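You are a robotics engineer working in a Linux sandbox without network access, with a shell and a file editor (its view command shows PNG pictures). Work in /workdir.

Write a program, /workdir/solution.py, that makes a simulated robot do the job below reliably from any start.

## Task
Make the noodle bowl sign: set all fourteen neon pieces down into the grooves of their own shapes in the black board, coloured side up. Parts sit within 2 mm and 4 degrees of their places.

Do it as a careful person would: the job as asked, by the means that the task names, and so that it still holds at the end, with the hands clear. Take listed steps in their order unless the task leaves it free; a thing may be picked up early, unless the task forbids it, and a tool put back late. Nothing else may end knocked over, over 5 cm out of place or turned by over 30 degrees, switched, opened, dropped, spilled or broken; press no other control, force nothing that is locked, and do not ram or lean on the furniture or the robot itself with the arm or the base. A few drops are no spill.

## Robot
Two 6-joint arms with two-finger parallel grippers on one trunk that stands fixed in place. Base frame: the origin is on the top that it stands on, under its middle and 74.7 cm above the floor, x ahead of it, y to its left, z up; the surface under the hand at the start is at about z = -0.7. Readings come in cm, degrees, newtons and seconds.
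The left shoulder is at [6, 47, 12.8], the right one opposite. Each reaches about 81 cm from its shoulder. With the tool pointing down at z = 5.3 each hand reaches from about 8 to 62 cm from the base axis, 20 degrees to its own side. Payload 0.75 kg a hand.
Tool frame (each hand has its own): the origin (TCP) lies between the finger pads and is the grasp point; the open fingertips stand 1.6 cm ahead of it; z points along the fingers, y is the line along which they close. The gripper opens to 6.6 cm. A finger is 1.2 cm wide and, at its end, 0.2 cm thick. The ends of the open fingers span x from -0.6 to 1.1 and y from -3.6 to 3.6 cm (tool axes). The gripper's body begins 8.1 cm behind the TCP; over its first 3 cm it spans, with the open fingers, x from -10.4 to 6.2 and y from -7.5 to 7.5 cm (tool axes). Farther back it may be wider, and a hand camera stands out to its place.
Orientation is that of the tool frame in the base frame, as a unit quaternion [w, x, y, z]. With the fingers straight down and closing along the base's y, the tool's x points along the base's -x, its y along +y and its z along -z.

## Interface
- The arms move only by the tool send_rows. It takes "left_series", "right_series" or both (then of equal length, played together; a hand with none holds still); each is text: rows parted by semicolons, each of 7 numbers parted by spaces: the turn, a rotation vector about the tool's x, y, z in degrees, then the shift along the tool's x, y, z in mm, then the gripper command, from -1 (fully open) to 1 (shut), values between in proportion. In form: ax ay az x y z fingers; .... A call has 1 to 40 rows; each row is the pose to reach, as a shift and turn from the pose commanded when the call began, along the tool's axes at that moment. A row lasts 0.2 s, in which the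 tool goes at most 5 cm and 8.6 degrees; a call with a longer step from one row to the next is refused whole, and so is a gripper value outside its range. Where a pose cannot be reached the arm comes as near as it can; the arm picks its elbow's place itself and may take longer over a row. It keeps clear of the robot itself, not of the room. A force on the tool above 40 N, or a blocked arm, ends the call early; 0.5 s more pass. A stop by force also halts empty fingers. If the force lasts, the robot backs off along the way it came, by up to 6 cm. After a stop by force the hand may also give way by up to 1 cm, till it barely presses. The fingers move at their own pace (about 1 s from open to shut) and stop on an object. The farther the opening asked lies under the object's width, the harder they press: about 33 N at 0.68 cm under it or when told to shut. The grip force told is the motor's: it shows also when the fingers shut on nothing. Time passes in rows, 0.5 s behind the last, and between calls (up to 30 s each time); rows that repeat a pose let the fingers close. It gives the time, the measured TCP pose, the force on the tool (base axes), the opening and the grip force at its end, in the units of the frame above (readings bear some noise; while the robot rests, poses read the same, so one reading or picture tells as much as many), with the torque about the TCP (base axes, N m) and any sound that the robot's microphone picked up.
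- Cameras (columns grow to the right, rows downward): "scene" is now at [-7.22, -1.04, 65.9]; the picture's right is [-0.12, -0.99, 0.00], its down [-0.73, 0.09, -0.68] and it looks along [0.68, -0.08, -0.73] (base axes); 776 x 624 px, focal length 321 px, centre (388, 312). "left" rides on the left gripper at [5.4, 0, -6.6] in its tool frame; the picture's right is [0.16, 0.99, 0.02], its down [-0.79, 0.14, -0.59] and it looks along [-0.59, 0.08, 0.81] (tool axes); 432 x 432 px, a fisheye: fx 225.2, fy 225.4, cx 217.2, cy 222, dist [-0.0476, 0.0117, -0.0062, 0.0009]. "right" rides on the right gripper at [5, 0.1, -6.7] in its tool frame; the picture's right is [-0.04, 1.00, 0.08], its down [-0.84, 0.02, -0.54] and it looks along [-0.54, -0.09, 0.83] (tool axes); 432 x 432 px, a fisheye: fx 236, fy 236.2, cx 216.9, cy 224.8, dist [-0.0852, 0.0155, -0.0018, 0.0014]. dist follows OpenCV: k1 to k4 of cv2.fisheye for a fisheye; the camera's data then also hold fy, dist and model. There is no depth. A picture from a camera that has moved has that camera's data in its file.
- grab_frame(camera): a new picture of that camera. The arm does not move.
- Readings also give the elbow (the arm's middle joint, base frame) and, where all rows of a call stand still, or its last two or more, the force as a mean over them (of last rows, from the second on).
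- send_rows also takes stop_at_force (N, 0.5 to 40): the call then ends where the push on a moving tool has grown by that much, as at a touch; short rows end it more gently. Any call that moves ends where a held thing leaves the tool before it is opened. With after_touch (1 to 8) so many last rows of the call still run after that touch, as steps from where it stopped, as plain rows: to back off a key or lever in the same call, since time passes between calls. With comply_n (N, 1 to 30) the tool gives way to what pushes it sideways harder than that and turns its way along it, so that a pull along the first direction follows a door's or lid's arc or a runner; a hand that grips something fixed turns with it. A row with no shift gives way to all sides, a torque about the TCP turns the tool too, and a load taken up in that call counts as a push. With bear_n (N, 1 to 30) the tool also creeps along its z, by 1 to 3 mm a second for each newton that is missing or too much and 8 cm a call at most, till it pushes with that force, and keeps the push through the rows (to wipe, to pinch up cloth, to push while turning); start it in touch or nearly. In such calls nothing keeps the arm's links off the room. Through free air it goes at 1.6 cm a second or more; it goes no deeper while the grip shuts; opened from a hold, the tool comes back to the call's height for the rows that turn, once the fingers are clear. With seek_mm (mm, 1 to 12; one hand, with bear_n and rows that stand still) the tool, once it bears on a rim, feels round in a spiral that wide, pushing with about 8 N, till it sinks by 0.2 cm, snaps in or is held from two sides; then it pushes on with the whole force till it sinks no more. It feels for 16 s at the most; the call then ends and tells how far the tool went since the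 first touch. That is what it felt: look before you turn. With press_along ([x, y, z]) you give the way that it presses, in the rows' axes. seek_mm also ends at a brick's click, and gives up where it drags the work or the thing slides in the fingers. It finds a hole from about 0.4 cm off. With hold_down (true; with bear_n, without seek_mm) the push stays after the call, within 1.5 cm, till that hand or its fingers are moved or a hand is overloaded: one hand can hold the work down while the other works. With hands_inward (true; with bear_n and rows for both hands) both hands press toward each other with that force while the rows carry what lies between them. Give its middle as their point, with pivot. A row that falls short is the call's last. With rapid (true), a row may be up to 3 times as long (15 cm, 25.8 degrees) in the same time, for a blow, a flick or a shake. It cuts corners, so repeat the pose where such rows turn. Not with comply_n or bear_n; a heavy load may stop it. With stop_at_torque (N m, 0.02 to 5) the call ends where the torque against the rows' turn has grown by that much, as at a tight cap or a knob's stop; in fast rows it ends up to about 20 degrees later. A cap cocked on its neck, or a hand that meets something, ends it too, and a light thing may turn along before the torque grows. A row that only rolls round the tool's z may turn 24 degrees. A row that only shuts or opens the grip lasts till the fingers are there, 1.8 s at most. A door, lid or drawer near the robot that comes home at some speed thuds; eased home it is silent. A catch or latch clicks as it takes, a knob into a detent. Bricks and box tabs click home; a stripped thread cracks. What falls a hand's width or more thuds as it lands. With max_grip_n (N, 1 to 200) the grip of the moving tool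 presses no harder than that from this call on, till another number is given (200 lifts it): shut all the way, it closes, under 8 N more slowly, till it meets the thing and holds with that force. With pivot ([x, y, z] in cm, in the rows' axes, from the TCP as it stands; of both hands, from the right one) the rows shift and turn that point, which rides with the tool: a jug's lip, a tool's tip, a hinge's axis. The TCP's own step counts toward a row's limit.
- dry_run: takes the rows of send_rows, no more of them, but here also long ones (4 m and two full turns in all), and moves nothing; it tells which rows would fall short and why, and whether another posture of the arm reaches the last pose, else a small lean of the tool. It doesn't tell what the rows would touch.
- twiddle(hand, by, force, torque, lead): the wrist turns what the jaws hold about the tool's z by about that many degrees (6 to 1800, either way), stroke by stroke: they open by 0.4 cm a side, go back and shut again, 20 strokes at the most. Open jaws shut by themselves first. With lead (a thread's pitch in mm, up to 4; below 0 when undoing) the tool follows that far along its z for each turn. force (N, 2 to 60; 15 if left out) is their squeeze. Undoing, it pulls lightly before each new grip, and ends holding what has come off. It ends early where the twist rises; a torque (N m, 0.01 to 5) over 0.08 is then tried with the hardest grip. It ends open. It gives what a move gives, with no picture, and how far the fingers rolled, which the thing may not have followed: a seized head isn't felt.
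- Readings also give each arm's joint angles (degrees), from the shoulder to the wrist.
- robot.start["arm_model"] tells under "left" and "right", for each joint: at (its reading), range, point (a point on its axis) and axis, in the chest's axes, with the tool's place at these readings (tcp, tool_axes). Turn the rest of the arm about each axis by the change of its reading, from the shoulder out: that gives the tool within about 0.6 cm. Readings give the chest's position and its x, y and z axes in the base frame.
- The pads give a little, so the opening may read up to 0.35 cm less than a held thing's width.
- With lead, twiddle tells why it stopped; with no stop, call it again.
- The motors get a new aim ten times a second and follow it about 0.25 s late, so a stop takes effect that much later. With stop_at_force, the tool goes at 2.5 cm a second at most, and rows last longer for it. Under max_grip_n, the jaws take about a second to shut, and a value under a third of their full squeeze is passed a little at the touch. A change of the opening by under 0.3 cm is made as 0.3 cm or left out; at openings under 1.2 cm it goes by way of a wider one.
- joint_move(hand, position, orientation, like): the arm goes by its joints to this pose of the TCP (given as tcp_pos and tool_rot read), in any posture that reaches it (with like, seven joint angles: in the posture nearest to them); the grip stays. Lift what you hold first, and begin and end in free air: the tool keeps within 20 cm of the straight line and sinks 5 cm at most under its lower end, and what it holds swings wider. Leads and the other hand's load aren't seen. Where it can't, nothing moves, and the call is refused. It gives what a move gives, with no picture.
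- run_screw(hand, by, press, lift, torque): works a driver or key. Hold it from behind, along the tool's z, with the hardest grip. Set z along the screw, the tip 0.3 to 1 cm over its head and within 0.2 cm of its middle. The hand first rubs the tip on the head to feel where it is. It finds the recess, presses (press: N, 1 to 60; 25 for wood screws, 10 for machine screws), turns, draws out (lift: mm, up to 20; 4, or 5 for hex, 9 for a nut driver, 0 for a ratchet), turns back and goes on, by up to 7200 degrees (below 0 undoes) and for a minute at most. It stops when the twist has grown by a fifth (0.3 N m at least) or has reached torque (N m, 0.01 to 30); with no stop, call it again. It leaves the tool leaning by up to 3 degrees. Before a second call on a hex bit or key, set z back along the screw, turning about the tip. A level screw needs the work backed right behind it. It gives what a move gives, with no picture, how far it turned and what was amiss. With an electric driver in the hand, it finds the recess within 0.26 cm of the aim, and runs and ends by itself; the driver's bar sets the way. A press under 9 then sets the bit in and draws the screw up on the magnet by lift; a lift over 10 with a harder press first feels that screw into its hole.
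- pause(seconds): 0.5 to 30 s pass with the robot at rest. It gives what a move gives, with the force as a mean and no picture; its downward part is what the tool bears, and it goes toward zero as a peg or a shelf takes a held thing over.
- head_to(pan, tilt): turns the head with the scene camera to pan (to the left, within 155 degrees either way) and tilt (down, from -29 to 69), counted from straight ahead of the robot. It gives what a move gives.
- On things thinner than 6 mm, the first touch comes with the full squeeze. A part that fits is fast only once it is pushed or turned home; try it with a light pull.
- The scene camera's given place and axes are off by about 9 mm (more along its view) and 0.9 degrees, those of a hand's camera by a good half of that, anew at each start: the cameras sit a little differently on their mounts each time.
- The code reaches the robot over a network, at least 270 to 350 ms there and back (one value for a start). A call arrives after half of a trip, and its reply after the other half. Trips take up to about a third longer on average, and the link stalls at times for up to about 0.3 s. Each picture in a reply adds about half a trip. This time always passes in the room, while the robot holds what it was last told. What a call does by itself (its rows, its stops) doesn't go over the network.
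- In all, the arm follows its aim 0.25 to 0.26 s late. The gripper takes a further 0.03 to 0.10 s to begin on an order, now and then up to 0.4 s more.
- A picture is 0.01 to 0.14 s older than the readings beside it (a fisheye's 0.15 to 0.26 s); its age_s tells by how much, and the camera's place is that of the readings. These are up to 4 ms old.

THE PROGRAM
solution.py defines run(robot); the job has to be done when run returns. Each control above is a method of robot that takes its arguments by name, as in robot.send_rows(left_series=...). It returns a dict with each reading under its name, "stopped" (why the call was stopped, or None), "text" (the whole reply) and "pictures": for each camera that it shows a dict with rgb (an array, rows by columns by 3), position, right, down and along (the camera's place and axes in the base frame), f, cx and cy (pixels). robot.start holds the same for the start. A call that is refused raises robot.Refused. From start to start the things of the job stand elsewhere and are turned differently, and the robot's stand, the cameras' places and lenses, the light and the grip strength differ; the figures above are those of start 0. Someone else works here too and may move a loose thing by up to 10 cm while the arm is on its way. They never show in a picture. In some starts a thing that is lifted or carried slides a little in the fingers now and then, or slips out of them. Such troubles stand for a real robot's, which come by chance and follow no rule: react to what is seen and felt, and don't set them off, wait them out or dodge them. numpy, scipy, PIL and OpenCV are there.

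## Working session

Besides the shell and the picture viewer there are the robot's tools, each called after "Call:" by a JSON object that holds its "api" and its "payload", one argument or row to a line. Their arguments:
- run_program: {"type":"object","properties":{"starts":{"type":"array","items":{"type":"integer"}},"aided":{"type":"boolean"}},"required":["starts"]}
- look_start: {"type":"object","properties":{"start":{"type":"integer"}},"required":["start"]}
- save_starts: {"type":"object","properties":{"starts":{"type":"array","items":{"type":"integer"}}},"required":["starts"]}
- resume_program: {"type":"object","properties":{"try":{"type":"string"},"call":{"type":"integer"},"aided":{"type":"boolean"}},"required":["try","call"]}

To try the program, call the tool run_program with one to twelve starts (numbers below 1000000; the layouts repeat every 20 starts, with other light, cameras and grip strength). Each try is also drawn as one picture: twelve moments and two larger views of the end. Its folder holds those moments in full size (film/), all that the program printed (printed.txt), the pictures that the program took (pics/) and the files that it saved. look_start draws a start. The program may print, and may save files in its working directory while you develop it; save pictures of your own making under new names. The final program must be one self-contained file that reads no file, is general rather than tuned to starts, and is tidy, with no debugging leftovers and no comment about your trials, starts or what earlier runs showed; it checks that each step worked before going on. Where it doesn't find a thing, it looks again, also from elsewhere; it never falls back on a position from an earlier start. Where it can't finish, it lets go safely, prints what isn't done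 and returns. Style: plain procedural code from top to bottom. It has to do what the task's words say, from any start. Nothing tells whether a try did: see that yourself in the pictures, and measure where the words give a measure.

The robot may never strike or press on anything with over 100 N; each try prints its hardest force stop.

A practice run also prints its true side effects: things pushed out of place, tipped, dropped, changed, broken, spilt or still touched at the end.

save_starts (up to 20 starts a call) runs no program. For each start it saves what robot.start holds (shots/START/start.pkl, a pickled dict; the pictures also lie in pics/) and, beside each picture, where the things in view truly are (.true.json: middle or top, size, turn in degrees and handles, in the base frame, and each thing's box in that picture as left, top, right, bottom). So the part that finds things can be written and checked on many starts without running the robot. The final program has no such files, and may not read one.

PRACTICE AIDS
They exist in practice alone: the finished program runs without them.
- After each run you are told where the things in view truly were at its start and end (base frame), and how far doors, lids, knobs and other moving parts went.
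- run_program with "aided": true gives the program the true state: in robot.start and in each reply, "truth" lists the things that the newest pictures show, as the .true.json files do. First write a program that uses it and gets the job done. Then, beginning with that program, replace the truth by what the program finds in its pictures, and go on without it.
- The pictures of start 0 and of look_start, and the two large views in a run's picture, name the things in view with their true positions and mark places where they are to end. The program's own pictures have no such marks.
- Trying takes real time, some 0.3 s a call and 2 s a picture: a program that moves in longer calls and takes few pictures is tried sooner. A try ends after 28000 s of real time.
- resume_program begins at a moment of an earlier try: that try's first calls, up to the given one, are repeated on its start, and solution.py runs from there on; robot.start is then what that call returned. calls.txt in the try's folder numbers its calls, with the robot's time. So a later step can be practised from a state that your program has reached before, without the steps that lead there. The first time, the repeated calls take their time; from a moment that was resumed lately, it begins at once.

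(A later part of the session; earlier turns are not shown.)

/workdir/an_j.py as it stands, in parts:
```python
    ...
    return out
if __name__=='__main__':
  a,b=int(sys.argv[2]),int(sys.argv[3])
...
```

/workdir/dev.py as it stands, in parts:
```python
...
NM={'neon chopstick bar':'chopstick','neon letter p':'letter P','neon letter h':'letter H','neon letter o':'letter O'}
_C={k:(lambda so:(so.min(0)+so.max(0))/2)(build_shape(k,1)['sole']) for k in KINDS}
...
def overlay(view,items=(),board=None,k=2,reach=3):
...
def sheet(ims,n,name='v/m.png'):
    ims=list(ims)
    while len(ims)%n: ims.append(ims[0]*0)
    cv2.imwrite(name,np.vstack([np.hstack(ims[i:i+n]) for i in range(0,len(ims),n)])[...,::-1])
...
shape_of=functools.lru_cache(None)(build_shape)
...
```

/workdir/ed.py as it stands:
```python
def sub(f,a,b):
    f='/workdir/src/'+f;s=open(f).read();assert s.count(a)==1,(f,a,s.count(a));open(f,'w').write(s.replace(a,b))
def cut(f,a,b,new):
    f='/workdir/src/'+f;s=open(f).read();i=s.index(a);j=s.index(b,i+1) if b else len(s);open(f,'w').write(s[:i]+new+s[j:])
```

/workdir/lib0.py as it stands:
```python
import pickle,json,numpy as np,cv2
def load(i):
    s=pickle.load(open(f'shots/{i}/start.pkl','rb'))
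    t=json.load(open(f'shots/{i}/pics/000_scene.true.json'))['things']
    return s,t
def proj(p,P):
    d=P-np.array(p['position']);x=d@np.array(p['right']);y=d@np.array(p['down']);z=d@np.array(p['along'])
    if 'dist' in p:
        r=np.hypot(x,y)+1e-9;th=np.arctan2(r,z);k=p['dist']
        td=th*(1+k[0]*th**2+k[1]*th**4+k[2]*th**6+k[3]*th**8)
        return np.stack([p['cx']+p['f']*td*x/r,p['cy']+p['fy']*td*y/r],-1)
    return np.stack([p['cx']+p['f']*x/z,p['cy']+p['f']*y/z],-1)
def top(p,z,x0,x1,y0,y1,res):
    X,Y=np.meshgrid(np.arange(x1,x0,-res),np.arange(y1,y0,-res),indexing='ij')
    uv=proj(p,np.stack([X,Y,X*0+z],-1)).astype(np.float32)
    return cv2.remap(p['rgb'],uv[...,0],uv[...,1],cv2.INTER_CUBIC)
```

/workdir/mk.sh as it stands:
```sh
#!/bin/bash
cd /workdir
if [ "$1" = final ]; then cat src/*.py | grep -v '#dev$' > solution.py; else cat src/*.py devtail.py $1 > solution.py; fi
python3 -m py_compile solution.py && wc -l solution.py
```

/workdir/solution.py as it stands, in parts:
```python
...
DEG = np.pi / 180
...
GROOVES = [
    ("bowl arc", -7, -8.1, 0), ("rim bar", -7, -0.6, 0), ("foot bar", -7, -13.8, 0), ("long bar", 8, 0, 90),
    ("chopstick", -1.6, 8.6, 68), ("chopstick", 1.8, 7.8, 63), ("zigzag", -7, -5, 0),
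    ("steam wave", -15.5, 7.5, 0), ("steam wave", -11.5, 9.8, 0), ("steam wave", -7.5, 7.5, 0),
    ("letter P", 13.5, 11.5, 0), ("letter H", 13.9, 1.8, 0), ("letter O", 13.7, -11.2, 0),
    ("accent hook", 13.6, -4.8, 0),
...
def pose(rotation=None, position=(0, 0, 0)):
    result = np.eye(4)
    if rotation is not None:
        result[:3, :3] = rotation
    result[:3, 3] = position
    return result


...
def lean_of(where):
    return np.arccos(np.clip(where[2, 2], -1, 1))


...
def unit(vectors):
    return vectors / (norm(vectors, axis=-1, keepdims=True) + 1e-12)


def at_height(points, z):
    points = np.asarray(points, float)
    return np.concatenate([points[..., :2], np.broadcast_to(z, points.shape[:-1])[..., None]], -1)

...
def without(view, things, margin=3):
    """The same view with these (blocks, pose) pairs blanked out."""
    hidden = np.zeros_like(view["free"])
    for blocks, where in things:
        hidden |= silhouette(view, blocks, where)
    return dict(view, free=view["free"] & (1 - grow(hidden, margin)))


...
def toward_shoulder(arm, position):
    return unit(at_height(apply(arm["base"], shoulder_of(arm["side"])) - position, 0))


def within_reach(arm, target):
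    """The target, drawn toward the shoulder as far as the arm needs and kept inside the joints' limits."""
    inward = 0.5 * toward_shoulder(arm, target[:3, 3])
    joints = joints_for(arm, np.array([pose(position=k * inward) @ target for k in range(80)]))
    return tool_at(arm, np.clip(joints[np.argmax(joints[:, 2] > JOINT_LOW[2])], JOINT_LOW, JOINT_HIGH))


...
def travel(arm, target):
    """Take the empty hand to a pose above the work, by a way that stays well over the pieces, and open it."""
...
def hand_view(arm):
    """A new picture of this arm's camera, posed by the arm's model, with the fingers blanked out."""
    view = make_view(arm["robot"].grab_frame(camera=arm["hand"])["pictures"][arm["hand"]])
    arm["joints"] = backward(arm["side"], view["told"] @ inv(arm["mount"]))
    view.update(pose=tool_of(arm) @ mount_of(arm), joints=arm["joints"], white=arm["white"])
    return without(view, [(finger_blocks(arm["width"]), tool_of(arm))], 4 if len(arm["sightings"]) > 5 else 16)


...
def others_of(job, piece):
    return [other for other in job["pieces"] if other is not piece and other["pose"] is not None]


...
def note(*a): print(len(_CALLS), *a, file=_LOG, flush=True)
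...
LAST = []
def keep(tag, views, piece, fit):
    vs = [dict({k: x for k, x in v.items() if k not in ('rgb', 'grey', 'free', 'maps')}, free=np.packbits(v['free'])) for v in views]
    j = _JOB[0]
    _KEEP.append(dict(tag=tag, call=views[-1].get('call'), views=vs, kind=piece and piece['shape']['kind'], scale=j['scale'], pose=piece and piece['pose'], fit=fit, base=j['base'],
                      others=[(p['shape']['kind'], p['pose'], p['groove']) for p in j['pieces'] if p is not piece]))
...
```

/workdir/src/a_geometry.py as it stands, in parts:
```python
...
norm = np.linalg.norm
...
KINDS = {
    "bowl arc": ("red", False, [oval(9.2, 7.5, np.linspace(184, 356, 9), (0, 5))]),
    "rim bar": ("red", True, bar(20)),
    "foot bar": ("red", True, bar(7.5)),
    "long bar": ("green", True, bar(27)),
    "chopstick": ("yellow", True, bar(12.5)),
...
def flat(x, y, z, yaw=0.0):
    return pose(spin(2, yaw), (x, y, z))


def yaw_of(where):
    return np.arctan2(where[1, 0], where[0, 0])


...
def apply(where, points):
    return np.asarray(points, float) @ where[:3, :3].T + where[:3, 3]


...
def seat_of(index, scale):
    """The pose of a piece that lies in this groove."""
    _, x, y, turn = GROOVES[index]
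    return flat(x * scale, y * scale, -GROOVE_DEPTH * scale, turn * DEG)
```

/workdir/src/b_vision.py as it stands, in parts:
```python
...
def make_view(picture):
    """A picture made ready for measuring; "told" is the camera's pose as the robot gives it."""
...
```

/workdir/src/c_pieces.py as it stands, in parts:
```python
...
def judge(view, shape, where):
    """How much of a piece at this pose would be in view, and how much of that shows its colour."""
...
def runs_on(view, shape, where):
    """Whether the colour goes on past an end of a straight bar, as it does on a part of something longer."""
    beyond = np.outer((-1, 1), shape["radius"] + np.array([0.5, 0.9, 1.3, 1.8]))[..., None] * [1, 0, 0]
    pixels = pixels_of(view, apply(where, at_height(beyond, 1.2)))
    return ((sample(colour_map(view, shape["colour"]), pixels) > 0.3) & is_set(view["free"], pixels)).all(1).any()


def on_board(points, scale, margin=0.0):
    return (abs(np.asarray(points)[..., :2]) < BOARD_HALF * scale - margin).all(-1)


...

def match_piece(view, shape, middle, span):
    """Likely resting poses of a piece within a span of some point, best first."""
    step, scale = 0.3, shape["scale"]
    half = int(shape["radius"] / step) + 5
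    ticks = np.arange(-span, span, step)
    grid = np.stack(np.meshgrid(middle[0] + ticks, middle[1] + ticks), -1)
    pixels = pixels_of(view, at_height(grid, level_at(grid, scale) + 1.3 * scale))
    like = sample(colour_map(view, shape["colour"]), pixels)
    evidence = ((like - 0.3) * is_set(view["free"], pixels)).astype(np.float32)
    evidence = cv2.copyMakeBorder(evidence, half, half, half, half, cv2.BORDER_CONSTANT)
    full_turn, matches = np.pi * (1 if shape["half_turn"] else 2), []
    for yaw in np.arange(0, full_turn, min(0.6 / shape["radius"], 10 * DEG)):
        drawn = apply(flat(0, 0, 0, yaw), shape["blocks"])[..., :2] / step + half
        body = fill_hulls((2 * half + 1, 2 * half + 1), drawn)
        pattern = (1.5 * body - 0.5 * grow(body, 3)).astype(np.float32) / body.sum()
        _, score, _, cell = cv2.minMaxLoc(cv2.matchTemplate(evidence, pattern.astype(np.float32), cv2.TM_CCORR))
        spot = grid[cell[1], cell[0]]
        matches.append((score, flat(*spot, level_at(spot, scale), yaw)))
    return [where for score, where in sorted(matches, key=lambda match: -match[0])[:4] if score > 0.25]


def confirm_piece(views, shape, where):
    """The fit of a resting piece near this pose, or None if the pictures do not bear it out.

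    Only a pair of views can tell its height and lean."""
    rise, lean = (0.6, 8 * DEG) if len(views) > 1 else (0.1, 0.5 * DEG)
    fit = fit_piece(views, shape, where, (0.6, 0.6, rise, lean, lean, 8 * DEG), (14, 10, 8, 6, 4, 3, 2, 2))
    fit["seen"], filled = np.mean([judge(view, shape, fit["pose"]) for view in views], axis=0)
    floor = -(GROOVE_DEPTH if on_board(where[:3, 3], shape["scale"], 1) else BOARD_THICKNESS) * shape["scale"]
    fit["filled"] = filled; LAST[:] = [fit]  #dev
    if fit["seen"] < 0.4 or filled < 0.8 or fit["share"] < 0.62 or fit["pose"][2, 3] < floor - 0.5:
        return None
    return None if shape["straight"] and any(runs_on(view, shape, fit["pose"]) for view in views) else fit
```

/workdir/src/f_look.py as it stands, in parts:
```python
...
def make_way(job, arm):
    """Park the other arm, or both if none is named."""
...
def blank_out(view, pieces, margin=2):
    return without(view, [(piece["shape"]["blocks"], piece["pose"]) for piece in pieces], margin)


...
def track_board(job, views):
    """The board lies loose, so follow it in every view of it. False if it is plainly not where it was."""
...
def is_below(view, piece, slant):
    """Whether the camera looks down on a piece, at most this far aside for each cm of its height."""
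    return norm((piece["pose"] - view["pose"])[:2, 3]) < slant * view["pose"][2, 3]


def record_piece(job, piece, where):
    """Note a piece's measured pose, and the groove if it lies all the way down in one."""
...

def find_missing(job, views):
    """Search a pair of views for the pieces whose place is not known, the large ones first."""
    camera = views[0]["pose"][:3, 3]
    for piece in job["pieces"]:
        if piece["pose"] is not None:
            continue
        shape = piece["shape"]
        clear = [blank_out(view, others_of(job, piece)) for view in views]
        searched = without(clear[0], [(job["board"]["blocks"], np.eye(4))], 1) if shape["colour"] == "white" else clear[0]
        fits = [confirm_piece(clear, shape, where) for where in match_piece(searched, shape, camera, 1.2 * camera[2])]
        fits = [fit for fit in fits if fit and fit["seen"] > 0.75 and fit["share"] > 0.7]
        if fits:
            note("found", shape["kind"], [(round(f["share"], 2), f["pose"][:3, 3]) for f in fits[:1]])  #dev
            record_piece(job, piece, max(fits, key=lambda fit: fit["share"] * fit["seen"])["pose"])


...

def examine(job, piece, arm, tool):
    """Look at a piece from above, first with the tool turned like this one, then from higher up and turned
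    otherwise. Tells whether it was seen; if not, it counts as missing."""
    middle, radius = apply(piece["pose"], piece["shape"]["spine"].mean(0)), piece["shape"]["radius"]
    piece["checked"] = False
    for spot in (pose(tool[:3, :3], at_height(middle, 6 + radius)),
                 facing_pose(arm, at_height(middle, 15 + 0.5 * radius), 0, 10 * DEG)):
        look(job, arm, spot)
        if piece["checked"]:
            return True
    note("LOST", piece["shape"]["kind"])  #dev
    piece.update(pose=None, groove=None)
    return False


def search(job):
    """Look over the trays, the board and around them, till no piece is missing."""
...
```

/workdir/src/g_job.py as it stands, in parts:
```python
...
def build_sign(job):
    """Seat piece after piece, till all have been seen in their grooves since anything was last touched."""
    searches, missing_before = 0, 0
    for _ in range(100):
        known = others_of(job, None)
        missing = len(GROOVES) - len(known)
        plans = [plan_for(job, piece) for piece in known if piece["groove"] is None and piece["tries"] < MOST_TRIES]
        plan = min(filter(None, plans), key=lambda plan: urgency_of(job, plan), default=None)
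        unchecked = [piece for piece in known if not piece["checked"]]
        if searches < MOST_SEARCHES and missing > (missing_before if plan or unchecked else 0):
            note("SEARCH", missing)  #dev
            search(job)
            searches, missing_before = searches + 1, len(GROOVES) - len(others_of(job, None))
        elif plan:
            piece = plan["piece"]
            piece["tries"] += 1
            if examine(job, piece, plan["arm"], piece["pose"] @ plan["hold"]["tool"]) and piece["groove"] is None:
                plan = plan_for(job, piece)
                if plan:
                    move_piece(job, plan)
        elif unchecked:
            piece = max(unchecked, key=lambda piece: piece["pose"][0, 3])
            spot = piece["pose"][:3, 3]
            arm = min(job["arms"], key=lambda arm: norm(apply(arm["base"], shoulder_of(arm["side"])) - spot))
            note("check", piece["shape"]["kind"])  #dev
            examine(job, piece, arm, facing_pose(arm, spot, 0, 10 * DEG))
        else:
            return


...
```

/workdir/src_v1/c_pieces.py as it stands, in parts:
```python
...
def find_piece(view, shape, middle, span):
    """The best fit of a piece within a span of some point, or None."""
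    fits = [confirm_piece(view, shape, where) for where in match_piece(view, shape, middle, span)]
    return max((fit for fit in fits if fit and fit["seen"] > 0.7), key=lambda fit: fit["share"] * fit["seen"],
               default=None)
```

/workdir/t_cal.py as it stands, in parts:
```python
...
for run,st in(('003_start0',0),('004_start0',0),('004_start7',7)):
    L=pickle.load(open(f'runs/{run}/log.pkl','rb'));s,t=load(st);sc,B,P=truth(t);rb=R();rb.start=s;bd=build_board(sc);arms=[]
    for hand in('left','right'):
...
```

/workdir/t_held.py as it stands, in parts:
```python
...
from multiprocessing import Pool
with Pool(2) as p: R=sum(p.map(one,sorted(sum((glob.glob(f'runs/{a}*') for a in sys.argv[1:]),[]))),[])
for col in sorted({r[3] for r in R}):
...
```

```bash
cd /workdir && python3 - <<'EOF'
from ed import *
cut('f_look.py','def find_missing','def examine','''def find_piece(job, views, shape):
    """The best fit of a piece anywhere in a pair of views, or None. Empty grooves are not taken for white pieces."""
    searched = without(views[0], [(job["board"]["blocks"], np.eye(4))], 1) if shape["colour"] == "white" else views[0]
    fits = [confirm_piece(views, shape, where) for where in match_piece(searched, shape)]
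    return max((fit for fit in fits if fit and fit["seen"] > 0.75 and fit["share"] > 0.7),
               key=lambda fit: fit["share"] * fit["seen"], default=None)


def update_piece(job, piece, views):
    """Measure a piece anew if it should show in this pair of views; search them for it if it is missing."""
    shape, fit, filled = piece["shape"], None, [0]
    views = [blank_out(view, others_of(job, piece)) for view in views]
    if piece["pose"] is not None:
        seen, filled = zip(*(judge(view, shape, piece["pose"]) for view in views))
        if min(seen) < 0.6 or not any(is_below(view, piece, 0.9) for view in views):
            return
        fit = confirm_piece(views, shape, piece["pose"])
        keep("piece", views, piece, LAST[0])  #dev
        if not fit: note("UNCONFIRMED", shape["kind"], piece["groove"], np.array(seen), np.array(filled), round(LAST[0]["share"], 2))  #dev
    old = fit  #dev
    fit = fit or find_piece(job, views, shape)
    if fit and not old: note("found", shape["kind"], round(fit["share"], 2), fit["pose"][:3, 3], round(lean_of(fit["pose"]) / DEG)); keep("found", views, piece, fit)  #dev
    if fit:
        record_piece(job, piece, fit["pose"])
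    elif max(filled) < 0.8:
        piece.update(pose=None, groove=None, checked=False)


def look(job, arm, tool):
    """Take a picture from either side of this tool pose and bring all that they show up to date."""
    make_way(job, arm)
    aside = 4 * unit(at_height(tool[:3, 1], 0))
    if aside @ toward_shoulder(arm, tool[:3, 3]) < 0:
        aside = -aside
    outer, views = within_reach(arm, pose(position=-aside) @ tool), []
    for spot in (outer, pose(position=2 * aside) @ outer):
        if not travel(arm, spot):
            return
        views.append(hand_view(arm))
    if on_board(tool[:3, 3], job["scale"]):
        track_board(job, views)
    keep("look", views, None, None)  #dev
    for piece in job["pieces"]:
        update_piece(job, piece, views)


''')
sub('c_pieces.py','''def match_piece(view, shape, middle, span):
    """Likely resting poses of a piece within a span of some point, best first."""
    step, scale = 0.3, shape["scale"]
    half = int(shape["radius"] / step) + 5
    ticks = np.arange(-span, span, step)
    grid = np.stack(np.meshgrid(middle[0] + ticks, middle[1] + ticks), -1)
''','''def match_piece(view, shape):
    """Likely resting poses of a piece below the camera, best first."""
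    step, scale, (x, y, height) = 0.3, shape["scale"], view["pose"][:3, 3]
    half = int(shape["radius"] / step) + 5
    ticks = np.arange(-1.1 * height, 1.1 * height, step)
    grid = np.stack(np.meshgrid(x + ticks, y + ticks), -1)
''')
sub('c_pieces.py','np.array([0.5, 0.9, 1.3, 1.8])','np.array([0.3, 0.6, 0.9])')
sub('c_pieces.py','and any(runs_on','and all(runs_on')
sub('g_job.py','''        missing = len(GROOVES) - len(known)
''','''        missing = len(GROOVES) - len(known)
        missing_before = min(missing_before, missing)
''')
EOF
cat > lint.py <<'EOF'
import ast,builtins,sys
src=open('solution.py').read();t=ast.parse(src)
names={n.id for n in ast.walk(t) if isinstance(n,ast.Name) and isinstance(n.ctx,ast.Load)}
top=set()
for n in t.body:
    if isinstance(n,(ast.FunctionDef,ast.ClassDef)): top.add(n.name)
    elif isinstance(n,ast.Assign): top|={x.id for tt in n.targets for x in ast.walk(tt) if isinstance(x,ast.Name)}
    elif isinstance(n,(ast.Import,ast.ImportFrom)): top|={a.asname or a.name for a in n.names}
print('unused',top-names-{'run'})
for f in t.body:
    if isinstance(f,ast.FunctionDef):
        st={x.id for x in ast.walk(f) if isinstance(x,ast.Name) and isinstance(x.ctx,ast.Store)}|{a.arg for a in ast.walk(f) if isinstance(a,ast.arg)}|{x.name for x in ast.walk(f) if isinstance(x,(ast.FunctionDef,ast.ExceptHandler)) and x is not f and x.name}
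        ld={x.id for x in ast.walk(f) if isinstance(x,ast.Name) and isinstance(x.ctx,ast.Load)}
        u=ld-st-top-set(dir(builtins));v=st-ld-{'_'};w=st&top
        if u or v or w: print(f.name,'undefined',u,'unused',v,'shadows',w)
print('long',[i+1 for i,l in enumerate(src.splitlines()) if len(l)>120])
EOF
./mk.sh final; python3 lint.py; ./mk.sh
```

```text
1354 solution.py
unused {'HEIGHT'}
long [601]
1421 solution.py
```

Call:
{"api": "run_program", "payload": {
  "starts": [5,19,9,13,6,7],
  "aided": true
}}

```text
start 5: the program ran to its end; ended at 1435 s after 707 calls; force stops 0; side effects: none; picture: runs/009_start5/film.png
truly, at the start (base frame, cm): grooved sign board middle [36.4, 8.9, -0.2], turned -84.0 degrees; neon bowl arc middle [47.3, 43.7, 0.6], turned 100.0 degrees; neon rim bar middle [45.6, -28.9, 0.6], turned -168.0 degrees; neon foot bar middle [25.9, 43.8, 0.6], turned 88.0 degrees; neon zigzag middle [39.4, 42.0, 0.6], turned 90.0 degrees; neon steam wave middle [32.6, 49.4, 0.6], turned -116.0 degrees; neon steam wave middle [30.5, 42.8, 0.6], turned 42.0 degrees; neon steam wave middle [31.8, 36.0, 0.6], turned 65.0 degrees; neon chopstick bar middle [47.3, -24.5, 0.6], turned -171.0 degrees; neon chopstick bar middle [33.6, -28.1, 0.6], turned -175.0 degrees; neon long bar middle [41.5, -33.1, 0.6], turned -170.0 degrees; neon letter p middle [49.7, -16.7, 0.6], turned 32.0 degrees; neon letter h middle [40.6, -19.2, 0.6], turned -110.0 degrees; neon letter o middle [30.5, -22.6, 0.6], turned -66.0 degrees; neon accent hook middle [23.8, 36.6, 0.6], turned -77.0 degrees; brown parts tray middle [41.2, -25.6, -0.1], turned -80.0 degrees
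truly, at the end (base frame, cm): grooved sign board middle [36.4, 8.9, -0.2], turned -84.0 degrees; neon bowl arc middle [28.0, 15.3, 0.8], turned -84.0 degrees; neon rim bar middle [34.9, 16.1, 0.8], turned 96.0 degrees; neon foot bar middle [21.2, 14.6, 0.8], turned 96.0 degrees; neon zigzag middle [30.3, 15.6, 0.8], turned -84.0 degrees; neon steam wave middle [45.2, 21.9, 0.8], turned 96.0 degrees; neon steam wave middle [42.3, 25.8, 0.8], turned -84.0 degrees; neon steam wave middle [43.2, 17.6, 0.8], turned 96.0 degrees; neon chopstick bar middle [44.6, 8.0, 0.8], turned 159.0 degrees; neon chopstick bar middle [45.0, 11.6, 0.8], turned 164.0 degrees; neon long bar middle [37.4, 0.5, 0.8], turned 6.0 degrees; neon letter p middle [49.2, -4.5, 0.8], turned -84.0 degrees; neon letter h middle [39.8, -5.4, 0.8], turned 96.0 degrees; neon letter o middle [26.6, -7.4, 0.8], turned -84.0 degrees; neon accent hook middle [32.8, -5.6, 0.8], turned -84.0 degrees; yellow jumper plug middle [31.5, -52.8, 0.2], turned -80.0 degrees
All fourteen pieces are seated.
calls 707 real 1190

start 19: the program ran to its end; ended at 1516 s after 757 calls; force stops 2, the hardest at 59 N; side effects: none; picture: runs/009_start19/film.png
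truly, at the start (base frame, cm): grooved sign board middle [45.6, 5.6, -0.4], turned -169.0 degrees; neon bowl arc middle [46.7, 38.2, 0.4], turned -97.0 degrees; neon rim bar middle [41.9, -32.6, 0.4], turned -178.0 degrees; neon foot bar middle [23.2, 42.0, 0.4], turned 72.0 degrees; neon zigzag middle [38.6, 35.6, 0.4], turned 97.0 degrees; neon steam wave middle [34.1, 45.5, 0.4], turned 93.0 degrees; neon steam wave middle [29.6, 38.6, 0.4], turned -171.0 degrees; neon steam wave middle [32.8, 30.8, 0.4], turned -34.0 degrees; neon chopstick bar middle [48.2, -27.9, 0.4], turned -5.0 degrees; neon chopstick bar middle [31.9, -29.5, 0.4], turned -168.0 degrees; neon long bar middle [39.9, -38.0, 0.4], turned -174.0 degrees; neon letter p middle [51.7, -20.1, 0.4], turned 171.0 degrees; neon letter h middle [40.0, -21.7, 0.4], turned 175.0 degrees; neon letter o middle [27.6, -22.9, 0.4], turned 7.0 degrees; neon accent hook middle [24.2, 29.8, 0.4], turned 86.0 degrees; grey parts tray middle [38.1, 38.2, -0.2], turned -85.0 degrees
truly, at the end (base frame, cm): grooved sign board middle [45.6, 5.7, -0.4], turned -170.0 degrees; neon bowl arc middle [51.0, 13.8, 0.6], turned -169.0 degrees; neon rim bar middle [52.1, 7.5, 0.6], turned -170.0 degrees; neon foot bar middle [49.9, 20.0, 0.6], turned 9.0 degrees; neon zigzag middle [51.4, 11.6, 0.6], turned -170.0 degrees; neon steam wave middle [61.7, 1.2, 0.6], turned -170.0 degrees; neon steam wave middle [58.3, -1.7, 0.6], turned -170.0 degrees; neon steam wave middle [54.0, -0.1, 0.6], turned -170.0 degrees; neon chopstick bar middle [45.2, -2.1, 0.6], turned -106.0 degrees; neon chopstick bar middle [48.7, -2.2, 0.6], turned 79.0 degrees; neon long bar middle [37.9, 4.2, 0.6], turned 101.0 degrees; neon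 letter p middle [34.0, -7.1, 0.6], turned -170.0 degrees; neon letter h middle [32.6, 1.5, 0.6], turned -169.0 degrees; neon letter o middle [29.9, 13.5, 0.6], turned -170.0 degrees; neon accent hook middle [31.9, 8.0, 0.6], turned -170.0 degrees; yellow jumper plug middle [31.9, -56.7, 0.1], turned -112.0 degrees
All fourteen pieces are seated.
calls 757 real 1359

start 9: the program ran to its end; ended at 948 s after 450 calls; force stops 0; side effects: none; picture: runs/009_start9/film.png
truly, at the start (base frame, cm): grooved sign board middle [38.9, 7.0, 0.1], turned -162.0 degrees; neon bowl arc middle [47.4, 39.9, 0.8], turned 90.0 degrees; neon rim bar middle [43.5, -30.7, 0.8], turned -172.0 degrees; neon foot bar middle [23.9, 41.5, 0.8], turned 83.0 degrees; neon zigzag middle [40.9, 37.0, 0.8], turned 87.0 degrees; neon steam wave middle [30.9, 45.8, 0.8], turned 108.0 degrees; neon steam wave middle [30.4, 38.4, 0.8], turned -88.0 degrees; neon steam wave middle [33.2, 33.8, 0.8], turned 103.0 degrees; neon chopstick bar middle [49.4, -26.2, 0.8], turned -175.0 degrees; neon chopstick bar middle [32.9, -29.8, 0.8], turned -158.0 degrees; neon long bar middle [42.1, -34.9, 0.8], turned -172.0 degrees; neon letter p middle [40.5, -20.0, 0.8], turned 129.0 degrees; neon letter h middle [49.9, -18.9, 0.8], turned -72.0 degrees; neon letter o middle [31.3, -20.8, 0.8], turned 112.0 degrees; neon accent hook middle [25.1, 30.0, 0.8], turned -107.0 degrees; grey parts tray middle [37.8, 39.0, 0.2], turned -76.0 degrees
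truly, at the end (base frame, cm): grooved sign board middle [38.8, 7.0, 0.1], turned -162.0 degrees; neon bowl arc middle [43.3, 16.2, 1.0], turned -162.0 degrees; neon rim bar middle [45.2, 9.8, 1.0], turned -162.0 degrees; neon foot bar middle [41.2, 22.3, 1.0], turned 18.0 degrees; neon zigzag middle [43.9, 13.9, 1.0], turned -162.0 degrees; neon steam wave middle [55.9, 4.7, 1.0], turned 18.0 degrees; neon steam wave middle [48.3, 2.3, 1.0], turned 18.0 degrees; neon steam wave middle [52.8, 1.3, 1.0], turned 18.0 degrees; neon chopstick bar middle [39.5, -1.0, 1.0], turned 81.0 degrees; neon chopstick bar middle [43.1, -0.7, 1.0], turned -94.0 degrees; neon long bar middle [31.2, 4.5, 1.0], turned 108.0 degrees; neon letter p middle [28.7, -7.7, 1.0], turned -162.0 degrees; neon letter h middle [26.2, 1.0, 1.0], turned -162.0 degrees; neon letter o middle [21.6, 13.0, 1.0], turned -162.0 degrees; neon accent hook middle [24.6, 7.6, 1.0], turned -162.0 degrees; yellow jumper plug middle [30.9, -56.1, 0.5], turned -76.0 degrees
All fourteen pieces are seated.
calls 450 real 879

start 13: the program ran to its end; ended at 1100 s after 537 calls; force stops 0; side effects: none; picture: runs/009_start13/film.png
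truly, at the start (base frame, cm): grooved sign board middle [45.9, -5.5, -0.1], turned -89.0 degrees; neon bowl arc middle [46.9, 25.9, 0.6], turned 104.0 degrees; neon rim bar middle [40.9, -45.7, 0.6], turned 174.0 degrees; neon foot bar middle [27.9, 33.4, 0.6], turned 140.0 degrees; neon zigzag middle [39.4, 25.1, 0.6], turned 87.0 degrees; neon steam wave middle [35.3, 33.8, 0.6], turned 34.0 degrees; neon steam wave middle [34.5, 27.8, 0.6], turned 53.0 degrees; neon steam wave middle [33.5, 22.6, 0.6], turned -75.0 degrees; neon chopstick bar middle [46.7, -41.8, 0.6], turned -170.0 degrees; neon chopstick bar middle [30.8, -42.2, 0.6], turned -4.0 degrees; neon long bar middle [38.8, -50.1, 0.6], turned -174.0 degrees; neon letter p middle [50.9, -34.5, 0.6], turned 71.0 degrees; neon letter h middle [39.1, -35.9, 0.6], turned -110.0 degrees; neon letter o middle [29.3, -36.4, 0.6], turned -29.0 degrees; neon accent hook middle [26.5, 23.1, 0.6], turned -170.0 degrees; grey parts tray middle [40.0, 26.6, 0.0], turned -92.0 degrees
truly, at the end (base frame, cm): grooved sign board middle [45.7, -5.4, -0.1], turned -88.0 degrees; neon bowl arc middle [38.7, 0.9, 0.8], turned -89.0 degrees; neon rim bar middle [45.0, 1.1, 0.8], turned 92.0 degrees; neon foot bar middle [32.7, 0.7, 0.8], turned 91.0 degrees; neon zigzag middle [40.9, 1.0, 0.8], turned -88.0 degrees; neon steam wave middle [54.6, 5.6, 0.8], turned -88.0 degrees; neon steam wave middle [52.5, 1.8, 0.8], turned -88.0 degrees; neon steam wave middle [52.3, 9.3, 0.8], turned 92.0 degrees; neon chopstick bar middle [53.6, -3.7, 0.8], turned 159.0 degrees; neon chopstick bar middle [53.0, -6.9, 0.8], turned 155.0 degrees; neon long bar middle [46.0, -12.8, 0.8], turned -178.0 degrees; neon letter p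 middle [56.1, -18.3, 0.8], turned -88.0 degrees; neon letter h middle [47.7, -18.4, 0.8], turned 92.0 degrees; neon letter o middle [35.8, -19.2, 0.8], turned -89.0 degrees; neon accent hook middle [41.5, -18.0, 0.8], turned -90.0 degrees; green jumper plug middle [32.5, 60.3, 0.4], turned -159.0 degrees
The letter O slipped out of the fingers.
All fourteen pieces are seated.
calls 537 real 988

start 6: the program ran to its end; ended at 1194 s after 552 calls; force stops 0; side effects: none; picture: runs/009_start6/film.png
truly, at the start (base frame, cm): grooved sign board middle [37.4, 2.7, 0.2], turned 179.0 degrees; neon bowl arc middle [46.7, 36.3, 0.9], turned 85.0 degrees; neon rim bar middle [39.9, -33.9, 0.9], turned -176.0 degrees; neon foot bar middle [21.7, 39.4, 0.9], turned 93.0 degrees; neon zigzag middle [36.0, 34.0, 0.9], turned -85.0 degrees; neon steam wave middle [29.2, 42.0, 0.9], turned -100.0 degrees; neon steam wave middle [28.3, 37.4, 0.9], turned 52.0 degrees; neon steam wave middle [31.9, 30.1, 0.9], turned 48.0 degrees; neon chopstick bar middle [45.3, -30.3, 0.9], turned 179.0 degrees; neon chopstick bar middle [29.1, -31.2, 0.9], turned -178.0 degrees; neon long bar middle [39.4, -38.7, 0.9], turned -179.0 degrees; neon letter p middle [37.4, -24.4, 0.9], turned 15.0 degrees; neon letter h middle [48.9, -24.1, 0.9], turned -79.0 degrees; neon letter o middle [27.3, -23.7, 0.9], turned 114.0 degrees; neon accent hook middle [22.8, 31.9, 0.9], turned -89.0 degrees; grey parts tray middle [35.4, 36.0, 0.2], turned -89.0 degrees
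truly, at the end (base frame, cm): grooved sign board middle [37.4, 2.7, 0.2], turned 179.0 degrees; neon bowl arc middle [44.9, 10.3, 1.2], turned 179.0 degrees; neon rim bar middle [44.7, 3.2, 1.2], turned -1.0 degrees; neon foot bar middle [45.1, 17.1, 1.2], turned -1.0 degrees; neon zigzag middle [44.8, 7.8, 1.2], turned 179.0 degrees; neon steam wave middle [53.6, -5.7, 1.2], turned -2.0 degrees; neon steam wave middle [45.1, -5.4, 1.2], turned 178.0 degrees; neon steam wave middle [49.3, -8.0, 1.2], turned 178.0 degrees; neon chopstick bar middle [38.9, -6.4, 1.2], turned -113.0 degrees; neon chopstick bar middle [35.4, -5.4, 1.2], turned 62.0 degrees; neon long bar middle [29.0, 2.9, 1.2], turned -91.0 degrees; neon letter p middle [22.3, -8.4, 1.2], turned 179.0 degrees; neon letter h middle [22.6, 1.1, 1.2], turned 179.0 degrees; neon letter o middle [22.3, 14.7, 1.2], turned 179.0 degrees; neon accent hook middle [23.3, 8.2, 1.2], turned 179.0 degrees; yellow jumper plug middle [25.4, -56.8, 0.6], turned -84.0 degrees
All fourteen pieces are seated.
calls 552 real 1089

start 7: the program ran to its end; ended at 1144 s after 558 calls; force stops 0; side effects: none; picture: runs/009_start7/film.png
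truly, at the start (base frame, cm): grooved sign board middle [37.7, -2.8, 0.4], turned 5.0 degrees; neon bowl arc middle [44.1, 31.5, 1.2], turned 83.0 degrees; neon rim bar middle [33.1, -43.6, 1.2], turned 2.0 degrees; neon foot bar middle [21.5, 35.7, 1.2], turned -104.0 degrees; neon zigzag middle [35.2, 28.4, 1.2], turned 92.0 degrees; neon steam wave middle [30.1, 37.5, 1.2], turned -78.0 degrees; neon steam wave middle [29.5, 30.8, 1.2], turned -155.0 degrees; neon steam wave middle [29.5, 24.8, 1.2], turned 77.0 degrees; neon chopstick bar middle [43.1, -39.7, 1.2], turned -176.0 degrees; neon chopstick bar middle [27.2, -40.6, 1.2], turned -4.0 degrees; neon long bar middle [37.8, -47.2, 1.2], turned 177.0 degrees; neon letter p middle [46.6, -34.2, 1.2], turned 96.0 degrees; neon letter h middle [36.1, -34.1, 1.2], turned 97.0 degrees; neon letter o middle [24.3, -34.6, 1.2], turned 164.0 degrees; neon accent hook middle [22.2, 25.6, 1.2], turned -31.0 degrees; grey parts tray middle [34.4, 30.5, 0.5], turned -87.0 degrees
truly, at the end (base frame, cm): grooved sign board middle [37.7, -2.8, 0.4], turned 5.0 degrees; neon bowl arc middle [31.0, -11.0, 1.4], turned 5.0 degrees; neon rim bar middle [30.4, -4.1, 1.4], turned -175.0 degrees; neon foot bar middle [31.6, -17.8, 1.4], turned -175.0 degrees; neon zigzag middle [30.8, -8.6, 1.4], turned 5.0 degrees; neon steam wave middle [24.9, 6.3, 1.4], turned -175.0 degrees; neon steam wave middle [20.9, 3.6, 1.4], turned -174.0 degrees; neon steam wave middle [29.2, 4.3, 1.4], turned 4.0 degrees; neon chopstick bar middle [35.2, 5.9, 1.4], turned -106.0 degrees; neon chopstick bar middle [38.7, 5.4, 1.4], turned 68.0 degrees; neon long bar middle [45.9, -2.1, 1.4], turned 95.0 degrees; neon letter p middle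 [51.3, 9.7, 1.4], turned 5.0 degrees; neon letter h middle [51.8, 0.3, 1.4], turned 5.0 degrees; neon letter o middle [53.6, -12.9, 1.4], turned 5.0 degrees; neon accent hook middle [52.0, -6.7, 1.4], turned 6.0 degrees; blue jumper plug middle [26.0, -59.7, 0.9], turned -43.0 degrees
The letter P slipped out of the fingers.
All fourteen pieces are seated.
calls 558 real 989
```

```bash
cd /workdir && cat > show.py <<'EOF'
from dev import *
def loadrun(run):
    C,K,A=pickle.load(open(f'runs/{run}/log.pkl','rb'));return C,K,A
def picof(C,i):
    p=dict(C[i][2]['pic']);p['rgb']=cv2.imdecode(p['rgb'],1);return p
def viewof(C,kv):
    v=make_view(picof(C,kv['call']-1));sh=v['free'].shape;v.update(kv);v['free']=np.unpackbits(v['free'])[:sh[0]*sh[1]].reshape(sh);return v
if __name__=='__main__':
    C,K,A=loadrun(sys.argv[1]);ims=[];n=len(sys.argv)-2;z=1.8 if n<=2 else 1.2 if n<=6 else 1
    for c in map(int,sys.argv[2:]):
        while 'pic' not in C[c-1][2]: c-=1
        ks=[(k,kv) for k in K for kv in k['views'] if kv['call']==c]
        if ks:
            ims.append(overlay(viewof(C,ks[0][1]),[(shape_of(k['kind'],k['scale']),k['fit']['pose'] if k['fit'] else k['pose']) for k,_ in ks if k['kind']],k=z))
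        else: ims.append(cv2.resize(picof(C,c-1)['rgb'],None,fx=z,fy=z,interpolation=cv2.INTER_CUBIC))
        cv2.putText(ims[-1],str(c),(5,25),0,.8,(255,255,0),2)
    sheet(ims,min(n,2 if n<=2 else 3 if z>1 else 4))
EOF
cat > ev.py <<'EOF'
"""Compact report of runs: end truth against the seats, and notable notes."""
from show import *
import re
def score(t,sc):
    b=dict([x for x in t if 'board' in x['name']][0]);best=None
    for dy in np.arange(-.5,.51,.1):
        B=flat(*b['centre'][:2],b['centre'][2]+.6*sc,(b['yaw']+dy)*DEG);E=[]
        for x in t:
            if x['name'].startswith('neon'):
                k=NM.get(x['name'],x['name'][5:]);o=[]
                for i,g in enumerate(GROOVES):
                    if g[0]==k:
                        S=B@seat_of(i,sc);d=np.array(x['centre'])-apply(S,_C[k]*sc+[0,0,.96*sc]);m=180 if KINDS[k][1] else 360
                        o.append((norm(d[:2])*10,d[2]*10,abs((x['yaw']-yaw_of(S)/DEG+m/2)%m-m/2),x.get('tilt',0),k))
                E.append(min(o))
        c=sum(min(e[0],3)**2 for e in E)
        if not best or c<best[0]: best=c,E
    E=best[1];a=np.array([e[:4] for e in E])
    return 'n %d xy %.1f z %.1f..%.1f yaw %.1f tilt %d '%(len(E),a[:,0].max(),a[:,1].min(),a[:,1].max(),a[:,2].max(),a[:,3].max())+str([e for e in E if e[0]>2 or e[1]>1.6 or e[2]>3 or e[3]>1])
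if __name__=='__main__':
  for d in sorted(sum((glob.glob(f'runs/{a}*') for a in sys.argv[1:]),[]),key=lambda d:(d[:9],int(d.split('start')[1]))):
    N=open(d+'/notes.txt').read().splitlines();C,K,A=loadrun(d[5:])
    print('#',d[5:],'moves',sum('=====' in l for l in N),'wiggles',sum('WIGGLE' in l for l in N),'unconf',sum('UNCONF' in l for l in N),'checks',sum(' check ' in l for l in N),'calls',len(C),score(C[-1][2]['truth'],K[0]['scale']) if 'pic' in C[-1][2] and 'truth' in C[-1][2] else '')
    cur='';n=0
    for l in N:
        if '=====' in l: cur=l.split('===== ')[1].split(' [')[0]
        if re.search('FAIL|STOPPED|REFUSED|Error|LOST|NOT |SEARCH (?!14)',l):
            n+=1
            if n<25: print('   ',cur,'::',l.replace('send_rows stopped ','')[:100])
EOF
python3 ev.py 009
```

```text
Traceback (most recent call last):
  File "/workdir/ev.py", line 23, in <module>
    print('#',d[5:],'moves',sum('=====' in l for l in N),'wiggles',sum('WIGGLE' in l for l in N),'unconf',sum('UNCONF' in l for l in N),'checks',sum(' check ' in l for l in N),'calls',len(C),score(C[-1][2]['truth'],K[0]['scale']) if 'pic' in C[-1][2] and 'truth' in C[-1][2] else '')
                                                                                                                                                                                               ~~~~~^^^^^^^^^^^^^^^^^^^^^^^^^^^^^^^^^
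  File "/workdir/ev.py", line 13, in score
    S=B@seat_of(i,sc);d=np.array(x['centre'])-apply(S,_C[k]*sc+[0,0,.96*sc]);m=180 if KINDS[k][1] else 360
                                                      ^^
NameError: name '_C' is not defined. Did you mean: 'C'?
```

```bash
cd /workdir && sed -i 's/^import re$/import re\nfrom dev import _C/' ev.py && python3 ev.py 009
```

```text
# 009_start5 moves 18 wiggles 18 unconf 13 checks 3 calls 707 n 14 xy 1.4 z -0.0..-0.0 yaw 0.4 tilt 0 []
    chopstick left 4 0.5 tilt 0 lean 0 :: 174 NOT SEATED
    steam wave left 7 0.5 tilt 0 lean 0 :: 294 NOT SEATED
    bowl arc left 0 1.9 tilt 0 lean 0 :: 413 NOT SEATED
    long bar right 3 0.7 tilt 0 lean 7 :: 508 NOT SEATED
    foot bar right 2 1.2 tilt 12 lean 0 :: 544 NOT SEATED
    foot bar right 2 1.2 tilt 12 lean 0 :: 553 LOST foot bar
    foot bar right 2 1.2 tilt 12 lean 0 :: 553 SEARCH 2
# 009_start6 moves 15 wiggles 21 unconf 4 checks 5 calls 552 n 14 xy 1.3 z -0.1..-0.1 yaw 0.7 tilt 0 []
    steam wave left 7 2.2 tilt 35 lean 0 :: 192 LOST steam wave
    steam wave left 7 2.2 tilt 35 lean 0 :: 192 NOT SEATED
    steam wave left 7 2.2 tilt 35 lean 0 :: 192 SEARCH 1
    long bar right 3 0.5 tilt 0 lean 8 :: 405 NOT SEATED
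# 009_start7 moves 18 wiggles 14 unconf 4 checks 2 calls 558 n 14 xy 1.6 z 0.0..0.0 yaw 1.0 tilt 0 []
    letter P left 10 2.3 tilt -12 lean 0 :: 102 STOPPED in row 8 (left hand): the held thing left the tool; the commanded pose is now the measur
    letter P left 10 2.3 tilt -12 lean 0 :: 107 NOT SEATED
# 009_start9 moves 14 wiggles 14 unconf 1 checks 2 calls 450 n 14 xy 1.6 z -0.6..-0.6 yaw 0.1 tilt 0 []
# 009_start13 moves 16 wiggles 17 unconf 2 checks 4 calls 537 n 14 xy 1.1 z 0.0..0.0 yaw 1.6 tilt 0 []
    letter O right 12 1.6 tilt 0 lean 0 :: 250 STOPPED in row 18 (right hand): the held thing left the tool; the commanded pose is now the meas
    letter O right 12 1.6 tilt 0 lean 0 :: 255 NOT SEATED
# 009_start19 moves 21 wiggles 29 unconf 12 checks 2 calls 757 n 14 xy 1.7 z 0.7..0.7 yaw 1.4 tilt 0 []
    foot bar left 2 0.5 tilt 0 lean 0 :: 101 NOT DOWN [ 10.5  44.5 -59.9  -6.4   0.5   0.6]
    foot bar left 2 0.5 tilt 0 lean 0 :: 101 GRIP FAILED
    foot bar left 2 0.5 tilt 0 lean 0 :: 109 STOPPED in row 2 (left hand): the force on the tool passed its limit at 59 N (the readings are f
    foot bar left 2 0.5 tilt 0 lean 0 :: 109 NOT DOWN [-1.6  8.9 -0.4 -7.5  0.9  0.3]
    foot bar left 2 0.5 tilt 0 lean 0 :: 109 GRIP FAILED
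    foot bar left 2 0.8 tilt 0 lean 7 :: 125 NOT DOWN [ 0.0  0.3 -3.6  0.8  0.1  0.1]
    foot bar left 2 0.8 tilt 0 lean 7 :: 125 GRIP FAILED
    foot bar left 2 0.5 tilt 0 lean 0 :: 136 NOT DOWN [  0.3   0.5 -17.6   0.2   0.2  -0.1]
    foot bar left 2 0.5 tilt 0 lean 0 :: 136 GRIP FAILED
    zigzag left 6 0.8 tilt 0 lean 6 :: 199 NOT SEATED
    bowl arc left 0 1.8 tilt 0 lean 0 :: 247 LOST steam wave
    bowl arc left 0 1.8 tilt 0 lean 0 :: 247 SEARCH 1
    bowl arc left 0 1.8 tilt 0 lean 0 :: 282 STOPPED in row 15 (left hand): the force on the tool passed its limit at 49 N (the readings are 
    steam wave left 9 3.7 tilt -32 lean 0 :: 329 LOST steam wave
    steam wave left 9 3.7 tilt -32 lean 0 :: 329 SEARCH 1
    letter H right 11 0.4 tilt 0 lean 0 :: 391 GRIP FAILED
    chopstick right 5 1.0 tilt 12 lean 0 :: 452 NOT SEATED
    chopstick right 5 1.0 tilt 12 lean 0 :: 452 SEARCH 1
    long bar right 3 1.1 tilt 12 lean 8 :: 549 SEARCH 1
    letter O right 12 3.0 tilt 35 lean 0 :: 677 NOT SEATED
```

```bash
cd /workdir && awk '$1>=47 && $1<=146' runs/009_start19/notes.txt | cut -c1-130; python3 show.py 009_start19 92 94 96 103 105 107 112 121
```

```text
47 cal (1131, 0.99)
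47 scale 0.9700247991027506
47 left [-4.5  3.4  2.1  0.6  0.4  0.1  0.3 -0.0 -0.2 -1.6  1.3 -2.0  3.7  0.8  4.1  0.2  0.4  0.1 -0.0]
47 right [-4.6  2.9  5.9  0.2  0.4 -0.2  0.3 -0.1  0.1  0.7 -0.6  0.5 -6.6  1.9 -0.3  0.0  0.1  0.0 -0.1]
47 SEARCH 14
51 found long bar 1.0 [13.6 42.0 -0.5] 8
51 found rim bar 1.0 [10.6 37.1 -0.6] 10
51 found letter O 0.92 [23.7 25.0 -0.6] 1
51 found letter P 0.88 [-1.6 27.3 -0.5] 1
51 found chopstick 0.98 [ 3.6 33.4 -0.3] 3
51 found chopstick 0.92 [19.8 32.1 -0.3] 1
55 found letter H 0.91 [10.6 25.9 -0.7] 1
60 found bowl arc 0.98 [ -6.4 -32.1  -0.8] 2
60 found zigzag 0.83 [  1.3 -30.8  -0.8] 5
60 found steam wave 1.0 [  4.0 -41.4  -0.6] 1
60 found steam wave 1.0 [  8.0 -27.2  -0.5] 2
60 found steam wave 1.0 [  9.8 -35.4  -0.5] 2
60 found foot bar 1.0 [ 15.6 -40.0  -0.7] 6
60 found accent hook 0.95 [ 16.9 -27.8  -0.8] 2
64 ===== accent hook left 13 0.3 tilt 0 lean 0 [ 16.7 -27.9  -0.6]
66 close True 76 0.93 1.0 1.0 [-0.2 -0.3 -0.1 -0.0  0.0 -0.2]
75 shut 3.07 [-2.0 -1.5 -1.5  0.1 -0.6  0.4]
77 held 54 0.9 [-1.0 -1.4 -0.5 -0.6 -0.6 -0.7] [0.3 0.3 0.8 1.6 2.0 0.9]
77 track 430 1.0 [ 0.4 -0.3  0.3 -0.0 -0.0  0.0]
79 held 54 0.92 [-0.1 -0.1 -0.3  0.6 -0.7 -0.5] [0.3 0.3 0.7 1.6 2.1 0.9]
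79 track 309 0.97 [ 0.3 -0.2  0.2  0.0 -0.0 -0.0]
82 WIGGLE [ 0.7 -0.8 -3.3 -0.4 -0.1 -0.3]
83 press [ 0.2 -0.0 -5.2  0.2  0.1 -0.2]
90 track 1279 1.0 [ 0.1  0.1  0.3  0.0 -0.1 -0.1]
90   off accent hook 13 [0.5 1.4 1.7] 1
94 ===== foot bar left 2 0.5 tilt 0 lean 0 [ 15.3 -39.8  -0.5]
96 close True 77 0.79 1.0 1.0 [ 0.2  0.3 -0.8  0.1 -0.1 -0.6]
101 NOT DOWN [ 10.5  44.5 -59.9  -6.4   0.5   0.6]
101 GRIP FAILED
105 ===== foot bar left 2 0.5 tilt 0 lean 0 [ 15.3 -39.8  -0.7]
107 close True 87 0.99 1.0 1.0 [ 0.9 -0.3  1.1  0.0  0.2 -0.2]
109 STOPPED send_rows stopped in row 2 (left hand): the force on the tool passed its limit at 59 N (the readings are from after th
109 NOT DOWN [-1.6  8.9 -0.4 -7.5  0.9  0.3]
109 GRIP FAILED
114 ===== foot bar left 2 0.8 tilt 0 lean 7 [ 15.7 -40.0  -0.5]
116 close True 85 0.97 1.0 1.0 [ 0.3  0.5 -0.9 -0.0  0.2  0.1]
125 NOT DOWN [ 0.0  0.3 -3.6  0.8  0.1  0.1]
125 GRIP FAILED
129 ===== foot bar left 2 0.5 tilt 0 lean 0 [ 15.8 -39.9  -0.5]
131 close True 88 1.0 1.0 1.0 [-0.4  0.1 -0.8  0.0  0.1  0.1]
136 NOT DOWN [  0.3   0.5 -17.6   0.2   0.2  -0.1]
136 GRIP FAILED
140 ===== foot bar left 2 0.5 tilt 0 lean 0 [ 15.8 -39.9  -0.5]
142 close True 88 1.0 1.0 1.0 [-0.4 -0.2 -0.8  0.0  0.1 -0.1]
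```

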